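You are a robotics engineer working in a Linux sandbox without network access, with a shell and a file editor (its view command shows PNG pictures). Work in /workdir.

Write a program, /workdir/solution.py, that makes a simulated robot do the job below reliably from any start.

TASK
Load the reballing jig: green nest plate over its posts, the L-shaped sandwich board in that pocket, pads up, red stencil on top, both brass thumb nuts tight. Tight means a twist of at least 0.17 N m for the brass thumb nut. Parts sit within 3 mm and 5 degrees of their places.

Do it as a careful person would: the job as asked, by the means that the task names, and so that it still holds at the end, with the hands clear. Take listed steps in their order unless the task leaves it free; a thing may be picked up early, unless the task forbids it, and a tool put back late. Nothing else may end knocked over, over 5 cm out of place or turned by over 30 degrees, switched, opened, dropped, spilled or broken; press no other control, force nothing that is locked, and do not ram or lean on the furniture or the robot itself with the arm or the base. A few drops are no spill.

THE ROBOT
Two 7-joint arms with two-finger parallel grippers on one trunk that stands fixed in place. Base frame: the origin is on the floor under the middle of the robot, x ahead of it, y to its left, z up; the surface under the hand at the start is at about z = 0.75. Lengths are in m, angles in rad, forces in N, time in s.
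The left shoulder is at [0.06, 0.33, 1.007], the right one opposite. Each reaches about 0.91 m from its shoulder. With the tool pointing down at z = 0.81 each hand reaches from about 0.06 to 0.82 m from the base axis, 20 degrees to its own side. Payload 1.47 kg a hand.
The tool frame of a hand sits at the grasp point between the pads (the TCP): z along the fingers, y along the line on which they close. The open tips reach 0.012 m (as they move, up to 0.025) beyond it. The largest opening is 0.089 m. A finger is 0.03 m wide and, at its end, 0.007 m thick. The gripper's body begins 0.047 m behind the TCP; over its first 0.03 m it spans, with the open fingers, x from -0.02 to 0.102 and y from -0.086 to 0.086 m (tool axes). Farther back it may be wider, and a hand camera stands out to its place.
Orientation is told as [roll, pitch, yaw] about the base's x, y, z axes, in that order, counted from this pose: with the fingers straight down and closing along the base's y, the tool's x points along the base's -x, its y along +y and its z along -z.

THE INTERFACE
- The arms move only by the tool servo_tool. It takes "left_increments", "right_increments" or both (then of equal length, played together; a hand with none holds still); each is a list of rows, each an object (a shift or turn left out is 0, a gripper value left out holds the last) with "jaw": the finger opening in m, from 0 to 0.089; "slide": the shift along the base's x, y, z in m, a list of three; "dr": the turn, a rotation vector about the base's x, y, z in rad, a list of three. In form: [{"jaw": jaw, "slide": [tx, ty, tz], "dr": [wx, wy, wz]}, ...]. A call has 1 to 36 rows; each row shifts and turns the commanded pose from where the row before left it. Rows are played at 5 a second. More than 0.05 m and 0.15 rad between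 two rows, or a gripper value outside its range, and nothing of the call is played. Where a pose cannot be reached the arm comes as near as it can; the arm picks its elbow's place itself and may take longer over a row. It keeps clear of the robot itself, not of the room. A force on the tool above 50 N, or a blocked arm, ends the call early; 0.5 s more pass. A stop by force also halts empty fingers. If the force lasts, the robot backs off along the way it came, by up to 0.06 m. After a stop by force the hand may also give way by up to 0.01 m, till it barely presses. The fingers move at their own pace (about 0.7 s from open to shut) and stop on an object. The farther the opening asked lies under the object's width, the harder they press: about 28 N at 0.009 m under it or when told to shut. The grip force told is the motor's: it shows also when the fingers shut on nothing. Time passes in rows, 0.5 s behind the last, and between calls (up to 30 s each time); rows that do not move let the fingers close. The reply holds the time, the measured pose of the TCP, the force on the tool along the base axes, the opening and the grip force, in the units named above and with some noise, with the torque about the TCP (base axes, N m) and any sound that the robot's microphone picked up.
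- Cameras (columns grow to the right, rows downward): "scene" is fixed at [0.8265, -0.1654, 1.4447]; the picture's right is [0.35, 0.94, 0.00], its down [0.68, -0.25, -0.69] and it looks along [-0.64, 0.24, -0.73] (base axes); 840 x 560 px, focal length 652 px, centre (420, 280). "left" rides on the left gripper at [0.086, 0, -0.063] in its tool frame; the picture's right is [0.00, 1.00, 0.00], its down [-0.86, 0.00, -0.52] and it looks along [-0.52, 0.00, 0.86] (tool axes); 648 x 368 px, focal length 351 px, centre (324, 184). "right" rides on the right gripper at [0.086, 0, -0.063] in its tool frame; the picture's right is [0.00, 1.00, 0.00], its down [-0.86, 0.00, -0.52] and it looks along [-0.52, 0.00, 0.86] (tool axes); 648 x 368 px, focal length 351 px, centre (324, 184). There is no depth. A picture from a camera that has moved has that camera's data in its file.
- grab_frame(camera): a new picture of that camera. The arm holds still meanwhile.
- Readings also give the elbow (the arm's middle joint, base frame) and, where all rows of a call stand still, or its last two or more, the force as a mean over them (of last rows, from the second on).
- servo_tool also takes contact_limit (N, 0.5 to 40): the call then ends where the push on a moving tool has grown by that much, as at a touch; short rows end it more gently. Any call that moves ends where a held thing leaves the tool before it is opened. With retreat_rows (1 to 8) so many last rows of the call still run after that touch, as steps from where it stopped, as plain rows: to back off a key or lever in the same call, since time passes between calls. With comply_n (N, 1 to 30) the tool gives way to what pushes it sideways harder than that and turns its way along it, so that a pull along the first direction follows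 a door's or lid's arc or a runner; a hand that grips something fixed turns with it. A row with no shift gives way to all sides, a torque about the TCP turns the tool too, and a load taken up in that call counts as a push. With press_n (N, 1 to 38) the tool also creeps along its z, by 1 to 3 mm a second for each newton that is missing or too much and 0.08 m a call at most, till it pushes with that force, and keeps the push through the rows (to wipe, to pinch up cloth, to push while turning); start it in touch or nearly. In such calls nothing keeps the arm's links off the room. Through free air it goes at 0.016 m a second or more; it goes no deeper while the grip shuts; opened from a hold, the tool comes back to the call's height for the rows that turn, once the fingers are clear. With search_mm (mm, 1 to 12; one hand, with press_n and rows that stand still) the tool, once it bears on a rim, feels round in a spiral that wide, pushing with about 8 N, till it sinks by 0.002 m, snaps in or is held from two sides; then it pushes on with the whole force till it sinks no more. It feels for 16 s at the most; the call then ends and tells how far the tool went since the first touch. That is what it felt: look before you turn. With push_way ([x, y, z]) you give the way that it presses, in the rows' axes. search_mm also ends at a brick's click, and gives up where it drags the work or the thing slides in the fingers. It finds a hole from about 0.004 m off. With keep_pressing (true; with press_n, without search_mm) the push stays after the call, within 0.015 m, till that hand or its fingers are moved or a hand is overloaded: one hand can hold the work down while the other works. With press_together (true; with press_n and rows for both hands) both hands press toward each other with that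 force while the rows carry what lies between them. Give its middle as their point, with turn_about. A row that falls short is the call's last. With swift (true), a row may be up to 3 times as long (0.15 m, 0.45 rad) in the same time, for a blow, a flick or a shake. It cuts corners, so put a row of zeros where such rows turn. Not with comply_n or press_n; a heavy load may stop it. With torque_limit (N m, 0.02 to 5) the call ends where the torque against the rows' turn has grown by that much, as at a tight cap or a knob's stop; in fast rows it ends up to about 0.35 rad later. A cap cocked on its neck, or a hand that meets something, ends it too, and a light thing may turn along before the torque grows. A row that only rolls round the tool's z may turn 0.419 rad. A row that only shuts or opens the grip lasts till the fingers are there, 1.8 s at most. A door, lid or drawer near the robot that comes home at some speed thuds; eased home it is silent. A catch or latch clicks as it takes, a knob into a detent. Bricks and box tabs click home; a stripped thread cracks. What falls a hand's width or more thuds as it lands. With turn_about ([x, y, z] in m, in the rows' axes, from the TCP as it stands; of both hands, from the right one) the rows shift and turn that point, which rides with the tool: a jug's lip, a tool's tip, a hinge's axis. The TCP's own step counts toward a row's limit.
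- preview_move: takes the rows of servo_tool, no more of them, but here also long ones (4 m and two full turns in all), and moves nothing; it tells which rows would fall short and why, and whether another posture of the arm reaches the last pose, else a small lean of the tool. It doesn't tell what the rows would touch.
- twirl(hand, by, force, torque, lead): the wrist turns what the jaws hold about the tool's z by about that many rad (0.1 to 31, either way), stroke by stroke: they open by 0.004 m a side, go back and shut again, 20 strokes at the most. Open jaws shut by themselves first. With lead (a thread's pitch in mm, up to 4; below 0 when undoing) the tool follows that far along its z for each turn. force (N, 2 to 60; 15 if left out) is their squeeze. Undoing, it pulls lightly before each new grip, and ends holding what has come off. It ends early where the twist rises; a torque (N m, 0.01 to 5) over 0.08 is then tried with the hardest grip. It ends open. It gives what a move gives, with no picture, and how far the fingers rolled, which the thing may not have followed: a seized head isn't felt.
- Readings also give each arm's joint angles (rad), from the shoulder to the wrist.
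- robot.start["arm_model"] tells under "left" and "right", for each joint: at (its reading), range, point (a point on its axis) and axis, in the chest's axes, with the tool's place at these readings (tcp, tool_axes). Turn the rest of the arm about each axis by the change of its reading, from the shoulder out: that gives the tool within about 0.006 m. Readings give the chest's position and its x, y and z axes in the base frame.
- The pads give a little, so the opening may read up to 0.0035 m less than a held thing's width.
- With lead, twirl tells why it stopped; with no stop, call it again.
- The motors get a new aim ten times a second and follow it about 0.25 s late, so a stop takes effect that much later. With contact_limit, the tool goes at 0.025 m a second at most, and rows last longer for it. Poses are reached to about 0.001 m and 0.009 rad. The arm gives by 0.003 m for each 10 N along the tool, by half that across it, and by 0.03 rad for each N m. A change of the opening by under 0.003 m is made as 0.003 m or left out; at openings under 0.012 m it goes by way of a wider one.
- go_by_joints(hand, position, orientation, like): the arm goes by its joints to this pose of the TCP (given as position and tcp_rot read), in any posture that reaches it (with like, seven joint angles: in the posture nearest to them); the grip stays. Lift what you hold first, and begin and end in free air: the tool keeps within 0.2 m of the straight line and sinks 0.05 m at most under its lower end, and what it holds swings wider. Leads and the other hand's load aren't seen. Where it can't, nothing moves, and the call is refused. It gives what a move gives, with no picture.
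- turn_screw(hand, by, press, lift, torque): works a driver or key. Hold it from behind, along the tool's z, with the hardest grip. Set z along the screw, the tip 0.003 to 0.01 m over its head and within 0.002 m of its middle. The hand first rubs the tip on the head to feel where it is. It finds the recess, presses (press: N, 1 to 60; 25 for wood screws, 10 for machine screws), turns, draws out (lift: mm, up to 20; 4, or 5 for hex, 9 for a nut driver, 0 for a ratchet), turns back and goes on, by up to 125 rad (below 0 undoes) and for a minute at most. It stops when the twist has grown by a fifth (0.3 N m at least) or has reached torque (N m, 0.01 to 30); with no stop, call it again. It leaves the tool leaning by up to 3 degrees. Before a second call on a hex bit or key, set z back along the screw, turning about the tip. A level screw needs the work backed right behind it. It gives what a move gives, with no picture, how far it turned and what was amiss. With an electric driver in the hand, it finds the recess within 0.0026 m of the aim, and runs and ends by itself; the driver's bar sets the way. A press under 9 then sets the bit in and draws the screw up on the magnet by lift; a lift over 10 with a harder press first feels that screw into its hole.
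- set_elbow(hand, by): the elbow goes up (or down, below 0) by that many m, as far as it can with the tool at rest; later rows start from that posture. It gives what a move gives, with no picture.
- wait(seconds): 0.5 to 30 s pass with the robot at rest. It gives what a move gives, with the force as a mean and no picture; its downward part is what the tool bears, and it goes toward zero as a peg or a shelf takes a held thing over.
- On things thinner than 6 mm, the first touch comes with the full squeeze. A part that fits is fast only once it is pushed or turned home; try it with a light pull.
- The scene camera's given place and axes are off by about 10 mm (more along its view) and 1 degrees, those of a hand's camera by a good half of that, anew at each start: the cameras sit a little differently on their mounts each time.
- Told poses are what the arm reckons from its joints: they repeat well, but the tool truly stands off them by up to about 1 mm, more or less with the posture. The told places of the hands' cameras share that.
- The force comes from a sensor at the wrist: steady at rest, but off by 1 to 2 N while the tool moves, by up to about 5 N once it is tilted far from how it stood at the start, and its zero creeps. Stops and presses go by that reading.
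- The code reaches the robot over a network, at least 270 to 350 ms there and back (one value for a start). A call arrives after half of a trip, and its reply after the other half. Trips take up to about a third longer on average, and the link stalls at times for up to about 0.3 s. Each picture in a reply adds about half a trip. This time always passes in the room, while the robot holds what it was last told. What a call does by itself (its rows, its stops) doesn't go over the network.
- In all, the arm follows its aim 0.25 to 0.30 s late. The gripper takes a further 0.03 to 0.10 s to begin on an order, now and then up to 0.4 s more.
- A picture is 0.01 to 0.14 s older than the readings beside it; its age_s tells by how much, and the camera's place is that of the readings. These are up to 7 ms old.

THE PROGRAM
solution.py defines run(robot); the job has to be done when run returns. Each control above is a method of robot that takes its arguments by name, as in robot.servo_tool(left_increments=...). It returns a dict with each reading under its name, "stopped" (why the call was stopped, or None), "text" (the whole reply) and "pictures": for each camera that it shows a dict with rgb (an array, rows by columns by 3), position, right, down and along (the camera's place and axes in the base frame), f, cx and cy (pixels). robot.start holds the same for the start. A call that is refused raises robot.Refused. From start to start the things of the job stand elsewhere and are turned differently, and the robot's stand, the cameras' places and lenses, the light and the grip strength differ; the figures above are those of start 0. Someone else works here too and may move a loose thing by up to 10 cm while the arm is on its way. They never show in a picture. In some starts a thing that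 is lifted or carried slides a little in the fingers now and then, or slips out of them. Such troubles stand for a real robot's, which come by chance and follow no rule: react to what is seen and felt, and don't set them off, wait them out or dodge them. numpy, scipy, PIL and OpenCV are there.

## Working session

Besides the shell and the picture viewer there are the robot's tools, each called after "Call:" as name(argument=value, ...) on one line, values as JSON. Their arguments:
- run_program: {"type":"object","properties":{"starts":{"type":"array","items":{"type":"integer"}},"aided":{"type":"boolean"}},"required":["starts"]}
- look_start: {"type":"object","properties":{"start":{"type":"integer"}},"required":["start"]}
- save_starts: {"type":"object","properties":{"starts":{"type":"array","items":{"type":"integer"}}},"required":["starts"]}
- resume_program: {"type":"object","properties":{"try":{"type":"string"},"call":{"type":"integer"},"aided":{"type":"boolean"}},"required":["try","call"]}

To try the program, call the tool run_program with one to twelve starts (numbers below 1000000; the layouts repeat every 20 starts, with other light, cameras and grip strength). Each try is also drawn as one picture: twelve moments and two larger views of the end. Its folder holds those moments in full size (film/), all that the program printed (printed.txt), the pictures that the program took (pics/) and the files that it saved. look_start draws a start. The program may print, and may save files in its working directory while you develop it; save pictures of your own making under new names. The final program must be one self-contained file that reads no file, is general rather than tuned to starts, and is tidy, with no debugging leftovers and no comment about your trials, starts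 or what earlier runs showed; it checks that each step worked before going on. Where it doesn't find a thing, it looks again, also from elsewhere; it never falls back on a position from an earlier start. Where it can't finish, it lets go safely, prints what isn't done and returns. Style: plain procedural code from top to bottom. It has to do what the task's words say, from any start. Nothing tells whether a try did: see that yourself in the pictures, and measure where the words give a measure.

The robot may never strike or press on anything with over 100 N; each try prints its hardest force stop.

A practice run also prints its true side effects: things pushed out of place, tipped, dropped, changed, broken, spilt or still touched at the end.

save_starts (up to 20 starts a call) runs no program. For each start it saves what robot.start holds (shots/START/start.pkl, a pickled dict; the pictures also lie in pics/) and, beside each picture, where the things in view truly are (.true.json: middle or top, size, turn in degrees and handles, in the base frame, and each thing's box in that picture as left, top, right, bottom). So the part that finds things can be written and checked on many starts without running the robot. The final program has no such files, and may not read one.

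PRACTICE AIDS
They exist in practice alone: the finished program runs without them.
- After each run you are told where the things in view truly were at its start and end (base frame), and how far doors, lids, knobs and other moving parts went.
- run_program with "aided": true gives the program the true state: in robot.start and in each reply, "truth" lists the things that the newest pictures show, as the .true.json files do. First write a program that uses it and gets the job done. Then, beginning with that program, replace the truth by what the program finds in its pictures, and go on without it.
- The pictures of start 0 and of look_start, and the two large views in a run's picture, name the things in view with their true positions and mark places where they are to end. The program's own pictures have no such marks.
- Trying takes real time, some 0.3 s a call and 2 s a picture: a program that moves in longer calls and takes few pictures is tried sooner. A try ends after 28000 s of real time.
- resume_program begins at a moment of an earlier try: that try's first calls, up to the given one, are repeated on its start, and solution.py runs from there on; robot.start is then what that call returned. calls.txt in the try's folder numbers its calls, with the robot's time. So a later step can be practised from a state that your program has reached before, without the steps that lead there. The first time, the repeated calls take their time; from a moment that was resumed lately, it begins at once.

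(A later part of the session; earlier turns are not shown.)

View /workdir/v/a.png

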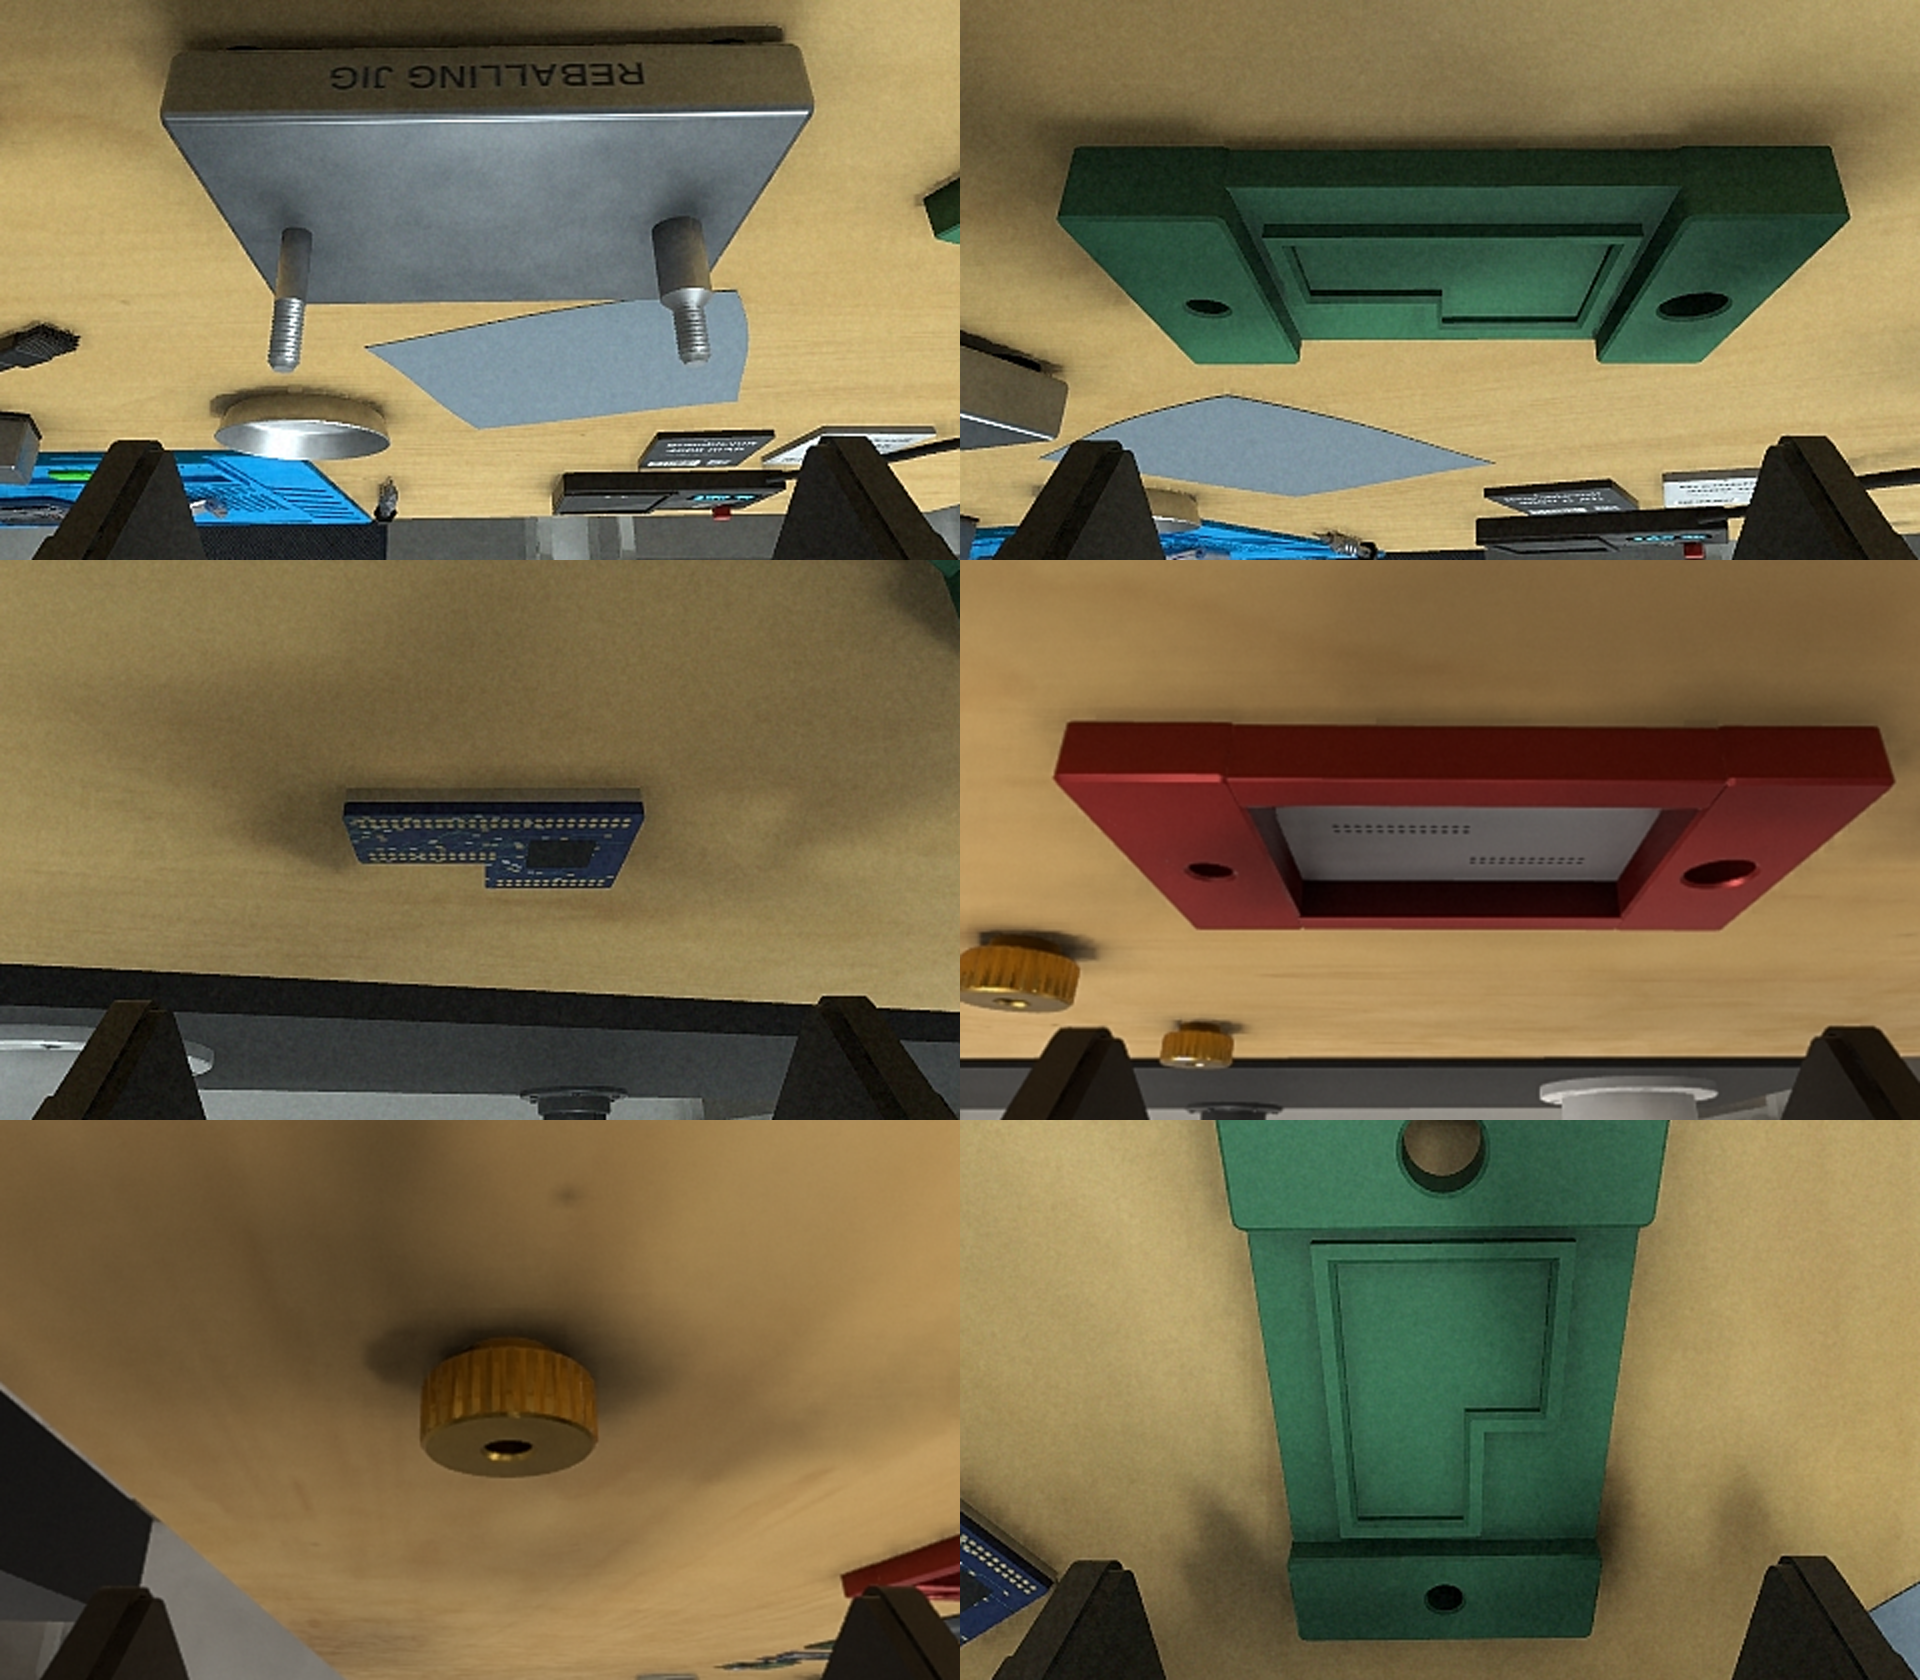

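```bash
cd /workdir; python3 -c "
import pickle,numpy as np,cv2
np.set_printoptions(precision=2,suppress=True,linewidth=150)
for s in range(20):
    st=pickle.load(open(f'shots/{s}/start.pkl','rb'))
    out=[]
    for c in ['scene','left','right']:
        im=st['pictures'][c]['rgb'].reshape(-1,3).astype(float)+1
        r,g,b=im.T
        m=(r>60)&(g/r>0.62)&(g/r<0.99)&(b/g<0.82)&(b/g>0.35)
        w=np.median(im[m],0); out.append('%s %.2f %.2f %.2f'%(w,w[1]/w[0],w[2]/w[1],m.mean()))
    print(s,' | '.join(out))
S=pickle.load(open('runs/006_start2/shots.pkl','rb'))
for n,h,r,g in S[::2]:
        im=g['pictures'][h]['rgb'].reshape(-1,3).astype(float)+1
        r,g,b=im.T
        m=(r>60)&(g/r>0.62)&(g/r<0.99)&(b/g<0.82)&(b/g>0.35)
        w=np.median(im[m],0); print(n,h,'%s %.2f %.2f %.2f'%(w,w[1]/w[0],w[2]/w[1],m.mean()))
"
```

```text
0 [180. 150.  96.] 0.83 0.64 0.38 | [183. 155. 102.] 0.85 0.66 0.60 | [170. 149.  98.] 0.88 0.66 0.69
1 [178. 147.  98.] 0.83 0.67 0.40 | [198. 157. 106.] 0.79 0.68 0.57 | [165. 134.  87.] 0.81 0.65 0.75
2 [184. 153.  98.] 0.83 0.64 0.39 | [173. 151.  99.] 0.87 0.66 0.64 | [169. 137.  86.] 0.81 0.63 0.69
3 [209. 176. 116.] 0.84 0.66 0.34 | [215. 174. 117.] 0.81 0.67 0.53 | [214. 177. 115.] 0.83 0.65 0.68
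4 [178. 150. 105.] 0.84 0.70 0.38 | [195. 165. 121.] 0.85 0.73 0.57 | [166. 137.  95.] 0.83 0.69 0.74
5 [157. 135.  95.] 0.86 0.70 0.28 | [162. 148. 107.] 0.91 0.72 0.41 | [172. 151. 103.] 0.88 0.68 0.46
6 [188. 156. 103.] 0.83 0.66 0.39 | [210. 175. 120.] 0.83 0.69 0.48 | [174. 145. 100.] 0.83 0.69 0.67
7 [205. 167. 103.] 0.81 0.62 0.34 | [197. 160. 100.] 0.81 0.62 0.74 | [170. 139.  86.] 0.82 0.62 0.76
8 [179. 150. 100.] 0.84 0.67 0.34 | [160. 133.  86.] 0.83 0.65 0.55 | [196. 160. 104.] 0.82 0.65 0.69
9 [185. 158. 105.] 0.85 0.66 0.33 | [193. 162. 110.] 0.84 0.68 0.54 | [187. 153.  98.] 0.82 0.64 0.63
10 [247. 189. 119.] 0.77 0.63 0.28 | [198. 172. 119.] 0.87 0.69 0.45 | [207. 177. 120.] 0.86 0.68 0.70
11 [171. 142.  94.] 0.83 0.66 0.33 | [172. 159. 116.] 0.92 0.73 0.59 | [177. 153. 105.] 0.86 0.69 0.75
12 [209. 180. 128.] 0.86 0.71 0.35 | [215. 194. 145.] 0.90 0.75 0.71 | [208. 178. 129.] 0.86 0.72 0.78
13 [183. 161. 109.] 0.88 0.68 0.25 | [200. 169. 111.] 0.84 0.66 0.62 | [184. 155. 101.] 0.84 0.65 0.68
14 [226. 190. 129.] 0.84 0.68 0.41 | [231. 197. 138.] 0.85 0.70 0.55 | [225. 186. 126.] 0.83 0.68 0.63
15 [190. 162. 111.] 0.85 0.69 0.36 | [188. 159. 109.] 0.85 0.69 0.61 | [197. 159. 106.] 0.81 0.67 0.62
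16 [166. 140.  91.] 0.84 0.65 0.36 | [162. 139.  97.] 0.86 0.70 0.60 | [188. 159. 107.] 0.85 0.67 0.62
17 [173. 148. 100.] 0.86 0.68 0.36 | [178. 149. 100.] 0.84 0.67 0.61 | [175. 152. 103.] 0.87 0.68 0.69
18 [189. 159. 105.] 0.84 0.66 0.32 | [201. 179. 126.] 0.89 0.70 0.57 | [205. 175. 120.] 0.85 0.69 0.65
19 [220. 181. 120.] 0.82 0.66 0.36 | [209. 178. 122.] 0.85 0.69 0.41 | [220. 188. 125.] 0.85 0.66 0.45
jig left [158. 139.  91.] 0.88 0.65 0.60
jig left [157. 137.  88.] 0.87 0.64 0.68
jig left [148. 129.  82.] 0.87 0.64 0.68
nest left [171. 150.  97.] 0.88 0.65 0.62
nest left [146. 128.  85.] 0.88 0.66 0.68
nest left [202. 178. 118.] 0.88 0.66 0.68
sandwich left [142. 122.  79.] 0.86 0.65 0.76
sandwich left [149. 130.  82.] 0.87 0.63 0.80
sandwich left [166. 145.  94.] 0.87 0.65 0.71
jig right [160. 130.  83.] 0.81 0.64 0.59
jig right [183. 148.  93.] 0.81 0.63 0.67
stencil right [156. 126.  80.] 0.81 0.63 0.64
stencil right [163. 131.  81.] 0.80 0.62 0.65
stencil right [148. 118.  74.] 0.80 0.63 0.70
nut right [186. 151.  94.] 0.81 0.62 0.84
nut right [174. 141.  89.] 0.81 0.63 0.92
nut right [190. 154.  97.] 0.81 0.63 0.93
jaw0.089 right [173. 140.  86.] 0.81 0.61 0.79
jaw0.066 right [162. 130.  80.] 0.80 0.62 0.79
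jaw0.04 right [181. 146.  91.] 0.81 0.62 0.80
jaw0.024 right [186. 150.  94.] 0.81 0.63 0.80
```

```bash
cd /workdir; cat > fit0.py <<'EOF'
import numpy as np, cv2, pickle
from scipy.spatial.transform import Rotation as Rot
from scipy.ndimage import map_coordinates, gaussian_filter
from scipy.optimize import least_squares
np.set_printoptions(precision=3,suppress=True,linewidth=170)
R0=np.diag([-1.,1,-1])
WOOD=np.array([190,160,106.])
def balance(rgb):
    im=rgb.astype(np.float32); r,g,b=(im[::3,::3].reshape(-1,3)+1).T
    m=(r>60)&(g/r>0.62)&(g/r<0.99)&(b/g<0.82)&(b/g>0.35)
    w=np.median(im[::3,::3].reshape(-1,3)[m],0)
    return im*(WOOD/w).astype(np.float32)
def T(R,p):
    M=np.eye(4);M[:3,:3]=R;M[:3,3]=p;return M
def D(x): return T(Rot.from_rotvec(x[3:6]).as_matrix(),x[:3])
def flat(x,y,z,a): return T(Rot.from_euler('z',a).as_matrix(),[x,y,z])
a=np.arcsin(0.5170)
MOUNT=T(np.array([[0,1,0],[-np.cos(a),0,-np.sin(a)],[-np.sin(a),0,np.cos(a)]]).T,[0.086,0,-0.063])
def view(h,r,g,src='cam'):
    p=g['pictures'][h]
    R=np.array([p['right'],p['down'],p['along']]).T; R=Rot.from_matrix(R).as_matrix()
    C=T(R,p['position'])
    if src=='tcp':
        C[:3,3]=np.array(r[h+'_position'])+(R@MOUNT[:3,:3].T)@MOUNT[:3,3]
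    return dict(h=h,C=C,f=p['f'],c=np.array([p['cx'],p['cy']])-0.5,im=balance(p['rgb']),jaw=r[h+'_grip_width'])
def proj(v,M,P):
    Q=P@M[:3,:3].T+M[:3,3]
    return Q[:,:2]/Q[:,2:]*v['f']+v['c']
SIG=dict(jig=[0,-0.6625,1],board=[0,-0.6625,1],nest=[-0.643,1,-0.357],stencil=[0.643,-1,0.357],nut=[0,0.6625,-1],lum=[-.33,-.33,-.33])
def seg(a,b,n,margin=1.5):
    a=np.array(a,float);b=np.array(b,float);L=np.linalg.norm(b-a);t=(b-a)/L
    s=np.linspace(margin,L-margin,n)
    return a+s[:,None]*t,np.tile([t[1],-t[0]],(n,1))
def circ(x,y,r,n,sign=1):
    a=np.arange(n)*2*np.pi/n;N=np.c_[np.cos(a),np.sin(a)]
    return [x,y]+r*N,N*sign
def rect(x0,x1,y0,y1,nx,ny,m=2.5): return [seg((x0,y0),(x1,y0),nx,m),seg((x1,y0),(x1,y1),ny,m),seg((x1,y1),(x0,y1),nx,m),seg((x0,y1),(x0,y0),ny,m)]
def pack(items):
    P=np.vstack([i[0][0] for i in items]);N=np.vstack([i[0][1] for i in items])
    zf=np.concatenate([np.full(len(i[0][0]),i[1]) for i in items]);zn=np.concatenate([np.full(len(i[0][0]),i[2]) for i in items])
    return P,N,zf,zn
DIM=dict(jig=dict(L=106.,W=74.,H=18.,Hn=18.),
 nest=dict(L=100.,W=56.,Wm=55.,H=11.,Hm=6.,Z0=0.,xa=38.,xb=38.,ra=5.5,rb=3.6,Hh=11.,e=28.),
 stencil=dict(L=100.,W=56.,Wm=55.,H=8.,Z0=0.,xa=38.,xb=38.,ra=5.5,rb=3.6,Hh=8.,wx0=27.,wx1=27.,wy0=20.,wy1=20.,Zs=.5),
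 board=dict(L=46.,W=30.,H=5.,Hn=5.,nx=0.,ny=3.),
 nut=dict(R=12.,H=14.,Z0=4.,r=3.,Hh=14.))
def model(kind,d):
    if kind=='jig': return pack([(s,d['H'],d['Hn']) for s in rect(-d['L']/2,d['L']/2,-d['W']/2,d['W']/2,40,28,4)])
    if kind in('nest','stencil'):
        L,W,Wm,H,Z=d['L']/2,d['W']/2,d['Wm']/2,d['H'],d['Z0'];Hm=d.get('Hm',H)
        it=[]
        for s in (1,-1):
            it+=[(seg((s*L,-s*W),(s*L,s*W),24,2.5),H,Z),(seg((s*L,s*W),(s*28,s*W),8,2.5),H,Z),(seg((-s*28,s*W),(-s*L,s*W),8,2.5),H,Z),(seg((s*28,s*Wm),(-s*28,s*Wm),20,5),Hm,Z)]
        it+=[(circ(d['xa'],0,d['ra'],24,-1),d['Hh'],d['Hh']),(circ(-d['xb'],0,d['rb'],16,-1),d['Hh'],d['Hh'])]
        if kind=='stencil': it+=[((s[0],-s[1]),H,d['Zs']) for s in rect(-d['wx0'],d['wx1'],-d['wy0'],d['wy1'],16,12,6)]
        return pack(it)
    if kind=='board':
        L,W=d['L']/2,d['W']/2
        V=[(-L,-d['ny']),(d['nx'],-d['ny']),(d['nx'],-W),(L,-W),(L,W),(-L,W)]
        return pack([(seg(V[i],V[(i+1)%6],n,1.5),d['H'],d['Hn']) for i,n in enumerate([14,7,14,18,28,10])])
    if kind=='nut': return pack([(circ(0,0,d['R'],60),d['H'],d['Z0']),(circ(0,0,d['r'],24,-1),d['Hh'],d['Hh'])])
def points(kind,d,near):
    P,N,zf,zn=model(kind,d)
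    return np.c_[P,np.where(near,zn,zf)]/1000,N
def measure(v,M,kind,d,rng):
    P,N,zf,zn=model(kind,d)
    eye=np.linalg.inv(M)[:3,3]*1000
    near=((eye[:2]-P)*N).sum(1)>0
    X,N=points(kind,d,near)
    u=proj(v,M,X); t=proj(v,M,X+1e-4*np.c_[-N[:,1],N[:,0],0*zf])-u
    n=np.c_[t[:,1],-t[:,0]];n/=np.linalg.norm(n,axis=1)[:,None]
    o=proj(v,M,X+1e-4*np.c_[N,0*zf])-u
    n*=np.sign((n*o).sum(1))[:,None]
    s=gaussian_filter(v['im']@np.array(SIG[kind],np.float32),0.8)
    k=np.arange(-rng-1,rng+1.01,0.5)
    tt=np.c_[-n[:,1],n[:,0]]
    def prof(s):
        return np.mean([map_coordinates(s,[(u[:,1:]+n[:,1:]*k+tt[:,1:]*j),(u[:,:1]+n[:,:1]*k+tt[:,:1]*j)],order=1,mode='nearest') for j in (-1.5,0,1.5)],0)
    pr=prof(s)
    if kind=='nut':
        pr[60:]=prof(gaussian_filter(v['im'].mean(2),0.8))[60:]*.4
    g=pr[:,:-2]-pr[:,2:]
    kk=k[1:-1]
    i=np.argmax((g*np.exp(-.5*(kk/rng)**2))[:,1:-1],1)+1; r=np.arange(len(i))
    for _ in range(2): i=np.clip(i+np.argmax(np.c_[g[r,i-1],g[r,i],g[r,i+1]],1)-1,1,len(kk)-2)
    a,b,c=g[r,i-1],g[r,i],g[r,i+1]
    off=kk[i]+0.5*np.clip(0.5*(a-c)/np.minimum(a-2*b+c,-1e-6),-1,1)
    H,W=s.shape
    ok=(b>2.0)&(b>=a)&(b>=c)&(u[:,0]>4)&(u[:,0]<W-4)&(u[:,1]>4)&(u[:,1]<H-4)
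    ok&=~((u[:,1]>240)&(abs(abs(u[:,0]-324)-190)<75))
    return dict(near=near,ok=ok,n=n,m=u+n*off[:,None],str=b)
def draw(v,M,kind,d,ms,z=2):
    im=cv2.resize(np.clip(v['im'],0,255).astype(np.uint8)[:,:,::-1],None,fx=z,fy=z,interpolation=cv2.INTER_CUBIC)
    X,_=points(kind,d,ms['near']);u=proj(v,M,X)
    for a,m,ok in zip(u,ms['m'],ms['ok']):
        if ok: cv2.circle(im,tuple(np.int32(((m+.5)*z-.5)*16)),16,(255,255,0),-1,cv2.LINE_AA,4)
        cv2.circle(im,tuple(np.int32(((a+.5)*z-.5)*16)),12,(255,0,255),-1,cv2.LINE_AA,4)
    return im
def bundle(views,kinds,poses,free,sched=(25,15,8,4,3,3),dl=None,jit=False):
    hands=sorted({v['h'] for v in views});keys=list(poses)
    x=np.concatenate([np.concatenate([np.zeros(6) if dl is None else dl[h] for h in hands]),np.concatenate([poses[k] for k in keys]),[DIM[k][n] for k,n in free],np.zeros(6*len(views) if jit else 0)])
    def un(x):
        dl={h:x[6*i:6*i+6] for i,h in enumerate(hands)};o=6*len(hands)
        ps={k:x[o+4*i:o+4*i+4] for i,k in enumerate(keys)};o+=4*len(keys)
        dm={k:dict(v) for k,v in DIM.items()}
        for i,(k,n) in enumerate(free): dm[k][n]=x[o+i]
        J=x[o+len(free):].reshape(-1,6) if jit else np.zeros((len(views),6))
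        Ms=[np.linalg.inv(v['C']@D(dl[v['h']]+j))@flat(*ps[k]) for v,k,j in zip(views,kinds,J)]
        return dl,ps,dm,Ms,J
    for rng in sched:
        dl,ps,dm,Ms,J=un(x)
        ms=[measure(v,M,k[0],dm[k[0]],rng) for v,M,k in zip(views,Ms,kinds)]
        def res(x,split=False):
            dl,ps,dm,Ms,J=un(x)
            out=[((proj(v,M,points(k[0],dm[k[0]],m['near'])[0])-m['m'])*m['n']).sum(1)[m['ok']] for v,M,k,m in zip(views,Ms,kinds,ms)]
            if split: return out
            return np.concatenate(out+[[(p[2]-0.75)*ZW for p in ps.values()],(J*[3000,3000,3000,1500,1500,1500]).ravel()])
        x=least_squares(res,x,loss='cauchy',f_scale=max(rng/8,0.4),x_scale='jac',max_nfev=8).x
    dl,ps,dm,Ms,J=un(x)
    print('rms',np.array([np.median(abs(r))*1.48 for r in res(x,True)]))
    for h in hands: print(h,dl[h][:3]*1000,np.degrees(dl[h][3:]))
    for k in keys: print(k,ps[k][:3]*1000,np.degrees(ps[k][3]))
    for k,n in free: print(k,n,round(dm[k][n],2),end='; '); DIM[k][n]=dm[k][n]
    print()
    return dl,ps,Ms,ms,J
ZW=1000
EOF
cat > t1.py <<'EOF'
from fit0 import *
S=pickle.load(open('runs/006_start2/shots.pkl','rb'))
for src in ['cam','tcp']:
  for hand in ['left','right']:
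    V=[view(h,r,g,src) for n,h,r,g in S if n=='jig' and h==hand][:5]
    K=[('jig',hand)]*len(V)
    dl,ps,Ms,ms,J=bundle(V,K,{('jig',hand):np.array([.465,.02,.75,np.pi/2])},[])
    cv2.imwrite(f'v/{hand}.png',np.vstack([np.hstack([draw(V[i],Ms[i],'jig',DIM['jig'],ms[i],1.5) for i in p]) for p in [(0,1),(2,3)]]))
EOF
time python3 t1.py
```

```text
rms [0.556 0.608 0.265 0.418 0.494]
left [-2.377  3.765 -0.836] [-0.055  0.421  0.238]
('jig', 'left') [463.74   19.595 749.892] 90.09038829580305

rms [3.311 0.233 3.46  4.102]
right [0. 0. 0.] [0. 0. 0.]
('jig', 'right') [465.  20. 750.] 90.0

rms [0.795 0.672 0.348 0.384 0.485]
left [-1.939  3.592 -0.98 ] [-0.016  0.18   1.026]
('jig', 'left') [464.922  20.452 748.559] 89.21995097815599

rms [1.798 1.322 2.844 4.287]
right [0. 0. 0.] [0. 0. 0.]
('jig', 'right') [465.  20. 750.] 90.0

real	0m2.843s
user	0m2.443s
sys	0m0.300s
```

View /workdir/v/left.png

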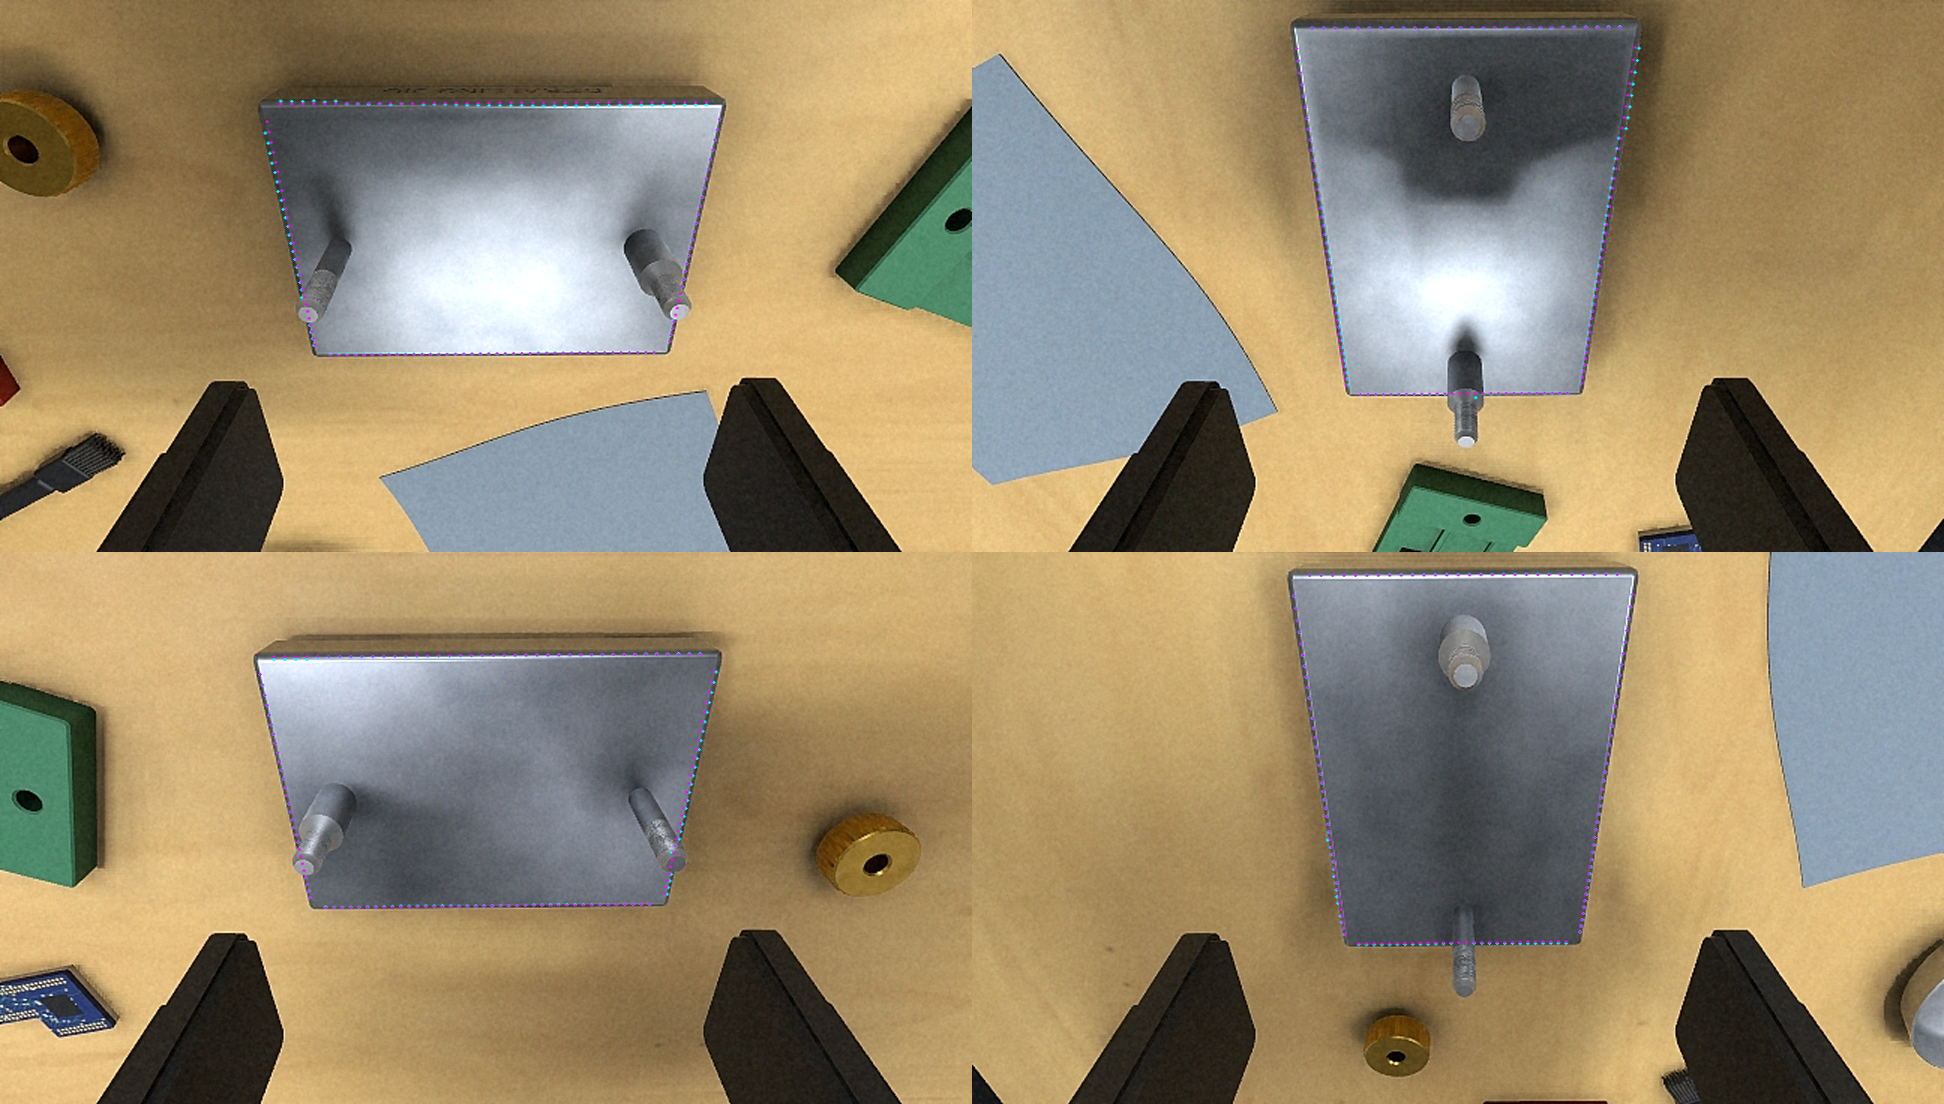

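```bash
cd /workdir; python3 - <<'EOF'
s=open('fit0.py').read()
s=s.replace("SIG=dict(jig=[0,-0.6625,1]","SIG=dict(jig=[-.5,0,.5]")
s=s.replace("jig=dict(L=106.,W=74.,H=18.,Hn=18.)","jig=dict(L=106.,W=74.,H=18.,Hn=18.,rho=1.5)")
s=s.replace("nest=dict(","nest=dict(rho=.5,").replace("stencil=dict(","stencil=dict(rho=.5,").replace("board=dict(","board=dict(rho=.2,").replace("nut=dict(","nut=dict(rho=.5,")
s=s.replace('''def points(kind,d,near):
    P,N,zf,zn=model(kind,d)
    return np.c_[P,np.where(near,zn,zf)]/1000,N''','''def points(kind,d,el):
    # el: angle of the eye from the vertical, in the plane across the edge; >0 when the wall is seen
    P,N,zf,zn=model(kind,d)
    near=el>0
    z=np.where(near,zn,zf); rho=np.full(len(z),d['rho'])
    if kind in('nest','stencil'): rho[:]=d['rho']*(zf==d['H']); rho[120:]=0
    if kind=='nut': rho[60:]=0
    a=abs(el); sg=np.where(near,-1,1)
    if kind in('jig','board'):
        a=np.where(near,(np.pi/2-el)/2,a); sg=1
    return np.c_[P+N*(rho*(np.cos(a)-1))[:,None],z+sg*rho*(np.sin(a)-1)]/1000,N''')
s=s.replace("near=((eye[:2]-P)*N).sum(1)>0","near=np.arctan2(((eye[:2]-P)*N).sum(1),eye[2]-zf)")
s=s.replace("        x=least_squares(res,x,loss='cauchy',f_scale=max(rng/8,0.4),x_scale='jac',max_nfev=8).x","""        for it in range(4):
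            r=res(x); Jm=np.array([(res(x+e)-r)/1e-6 for e in np.eye(len(x))*1e-6]).T
            w=1/(1+(r/max(rng/8,0.4))**2); w[len(r)-len(keys)-6*len(views):]=1
            A=Jm.T@(Jm*w[:,None]); A+=np.diag(np.diag(A)*1e-7+1e-3)
            x=x-np.linalg.solve(A,Jm.T@(w*r))""")
open('fit0.py','w').write(s)
EOF
cat > t1.py <<'EOF'
from fit0 import *
import sys
S=pickle.load(open('runs/006_start2/shots.pkl','rb'))
P0=dict(jig=[.465,.02,.75,np.pi/2],nest=[.476,.181,.75,np.radians(69)],board=[.37,.189,.75,np.radians(-77)],stencil=[.502,-.194,.75,np.radians(-90)],nut=[.339,-.103,.75,0])
for src in ['cam','tcp']:
    V=[];K=[]
    for n,h,r,g in S:
        n=n.replace('sandwich','board')
        if n in P0: V.append(view(h,r,g,src));K.append((n,h))
    J=[i for i,k in enumerate(K) if k[0]=='jig']
    dl,ps,Ms,ms,_=bundle([V[i] for i in J],[K[i] for i in J],{K[i]:np.array(P0['jig']) for i in J},[])
    dl,ps,Ms,ms,_=bundle(V,K,{k:np.array(P0[k[0]]) for k in K},[],dl=dl,sched=(12,8,4,3))
    dl,ps,Ms,ms,_=bundle(V,K,ps,[('jig','H'),('jig','rho'),('jig','Hn')]+[(k,n) for k in('nest','stencil') for n in ['xa','xb','ra','rb','Hh','Wm','rho']]+[('nest','Hm')]+[('stencil',n) for n in ['wx0','wx1','wy0','wy1','Zs']]+[('board',n) for n in['nx','ny','H','Hn']]+[('nut',n) for n in ['R','Z0','r','Hh']],dl=dl,sched=(12,8,4,3,3))
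    if src=='cam':
        I=[6,8,11,12,13,17,22,23,27,28,32,33]
        ims=[draw(V[i],Ms[i],K[i][0],DIM[K[i][0]],ms[i],1) for i in I]
        cv2.imwrite('v/a.png',np.vstack([np.hstack(ims[i:i+3]) for i in range(0,12,3)]))
EOF
time python3 t1.py
```

```text
rms [0.376 0.276 0.18  0.923 0.449 0.431 0.246 0.441 0.168 0.348]
left [-1.368  4.193  1.829] [0.021 0.053 0.445]
right [-12.782   2.69   10.27 ] [-0.447  4.486 -6.625]
('jig', 'left') [463.861  19.311 751.328] 89.72395946028345
('jig', 'right') [464.802  19.086 749.931] 97.72628182068134

rms [0.265 0.389 0.281 0.988 0.525 0.926 0.527 0.386 0.334 0.571 0.211 0.317 1.012 0.559 0.913 0.611 0.848 1.358 0.248 0.555 0.211 0.326 1.185 0.947 1.571 1.456 0.666 0.857
 0.711 0.634 2.938 1.047 1.783 0.961]
left [-1.741  3.848  2.381] [-0.03   0.202  0.279]
right [-4.197  0.952 10.981] [-0.519  0.324  0.002]
('jig', 'left') [463.838  19.325 750.843] 89.93223879573895
('nest', 'left') [474.356 180.419 751.317] 69.05404583369223
('board', 'left') [369.07  187.649 751.741] -77.63290182712296
('jig', 'right') [464.772  19.077 748.532] 89.92214845316221
('stencil', 'right') [ 501.896 -194.901  749.275] -90.47081701034416
('nut', 'right') [ 338.812 -103.697  749.732] 43.940588134296675

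rms [0.29  0.427 0.287 0.924 0.479 0.807 0.336 0.255 0.284 0.29  0.187 0.255 0.678 0.246 0.5   0.279 0.473 0.252 0.28  0.594 0.279 0.354 0.738 0.739 0.286 0.575 0.345 0.452
 5.658 1.019   nan   nan   nan 5.476]
left [-1.722  3.861  2.272] [-0.029  0.193  0.267]
right [-4.074  0.972 10.437] [-0.595  0.298 -0.221]
('jig', 'left') [463.833  19.342 750.952] 89.93913516567271
('nest', 'left') [474.346 180.408 751.307] 69.0586554978164
('board', 'left') [369.013 187.622 750.   ] -77.23906415729607
('jig', 'right') [464.765  19.082 749.048] 90.11142479260712
('stencil', 'right') [ 501.888 -194.584  749.416] -90.23027818573107
('nut', 'right') [339.51  -99.617 750.   ] -306.40005454188235
jig H 17.58; jig rho 1.0; jig Hn 18.07; nest xa 39.1; nest xb 39.04; nest ra 5.3; nest rb 3.31; nest Hh 10.72; nest Wm 54.91; nest rho 0.36; stencil xa 39.31; stencil xb 38.94; stencil ra 5.38; stencil rb 3.33; stencil Hh 7.71; stencil Wm 55.7; stencil rho 0.57; nest Hm 6.06; stencil wx0 29.44; stencil wx1 29.41; stencil wy0 22.57; stencil wy1 21.23; stencil Zs 0.33; board nx -1.01; board ny 3.04; board H 7.16; board Hn 6.46; nut R 21.84; nut Z0 4.03; nut r 16.83; nut Hh 13.63; 
rms [0.445 0.404 0.262 0.263 0.466 0.457 0.183 0.262 0.147 0.349]
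left [-1.234  4.13   2.133] [ 0.163 -0.049  0.668]
right [-22.956   5.205  11.651] [ -0.368   9.58  -15.145]
('jig', 'left') [464.925  20.215 749.609] 89.47350429948496
('jig', 'right') [464.783  19.987 750.029] 107.70109037773294

rms [ 0.537  0.297  0.213  0.254  0.572  0.498  0.395  0.398  0.838  0.519  0.944  0.955  0.691  0.632  0.524  0.683  0.587  0.405  2.283  2.327  1.892  2.321  1.926  2.421
  2.006  2.337  1.513  2.296  6.964 10.183  4.776 15.326  9.481  4.055]
left [-1.802  4.077  2.035] [0.12  0.187 0.39 ]
right [-18.239   3.766  12.828] [ -0.585   7.604 -12.41 ]
('jig', 'left') [464.921  20.233 749.697] 89.83083154239365
('nest', 'left') [475.546 181.385 750.095] 68.89915566258628
('board', 'left') [370.162 188.541 748.742] -77.36730107558164
('jig', 'right') [464.786  19.981 750.27 ] 99.36516581570734
('stencil', 'right') [ 501.498 -193.697  750.702] -82.18212003733903
('nut', 'right') [ 337.591 -100.503  749.407] 72.97295048380136

rms [0.577 0.39  0.267 0.315 0.613 0.361 0.361 0.369 0.82  0.543 1.048 0.698 0.652 0.693 0.465 0.747 0.446 0.243 0.254 0.265 0.4   0.495 0.585 0.535 0.186 0.728 0.291 0.393
   nan   nan   nan   nan   nan   nan]
left [-1.78   4.095  2.068] [0.1   0.177 0.397]
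right [-3.849  1.025 10.443] [-0.492  0.112  0.134]
('jig', 'left') [464.934  20.227 750.433] 89.82999039603214
('nest', 'left') [475.552 181.418 750.291] 68.88372861258291
('board', 'left') [370.132 188.583 750.   ] -77.33098660072272
('jig', 'right') [464.684  19.984 749.567] 89.69623187200949
('stencil', 'right') [ 501.787 -193.693  749.871] -90.64372226234222
('nut', 'right') [ 338.629 -102.739  750.   ] -434.1150289947454
jig H 17.1; jig rho 1.2; jig Hn 17.39; nest xa 38.96; nest xb 39.04; nest ra 5.3; nest rb 3.31; nest Hh 10.65; nest Wm 54.83; nest rho 0.67; stencil xa 39.05; stencil xb 38.81; stencil ra 5.3; stencil rb 3.32; stencil Hh 7.6; stencil Wm 55.62; stencil rho 0.94; nest Hm 5.98; stencil wx0 29.02; stencil wx1 29.12; stencil wy0 21.07; stencil wy1 21.14; stencil Zs 7.6; board nx -0.98; board ny 2.91; board H 5.97; board Hn 5.28; nut R 20.43; nut Z0 4.72; nut r 30.62; nut Hh 10.97; 
numpy/_core/fromnumeric.py:3860: RuntimeWarning: Mean of empty slice.
  return _methods._mean(a, axis=axis, dtype=dtype,
numpy/_core/_methods.py:144: RuntimeWarning: invalid value encountered in scalar divide
  ret = ret.dtype.type(ret / rcount)

real	0m34.811s
user	0m41.900s
sys	0m0.225s
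```

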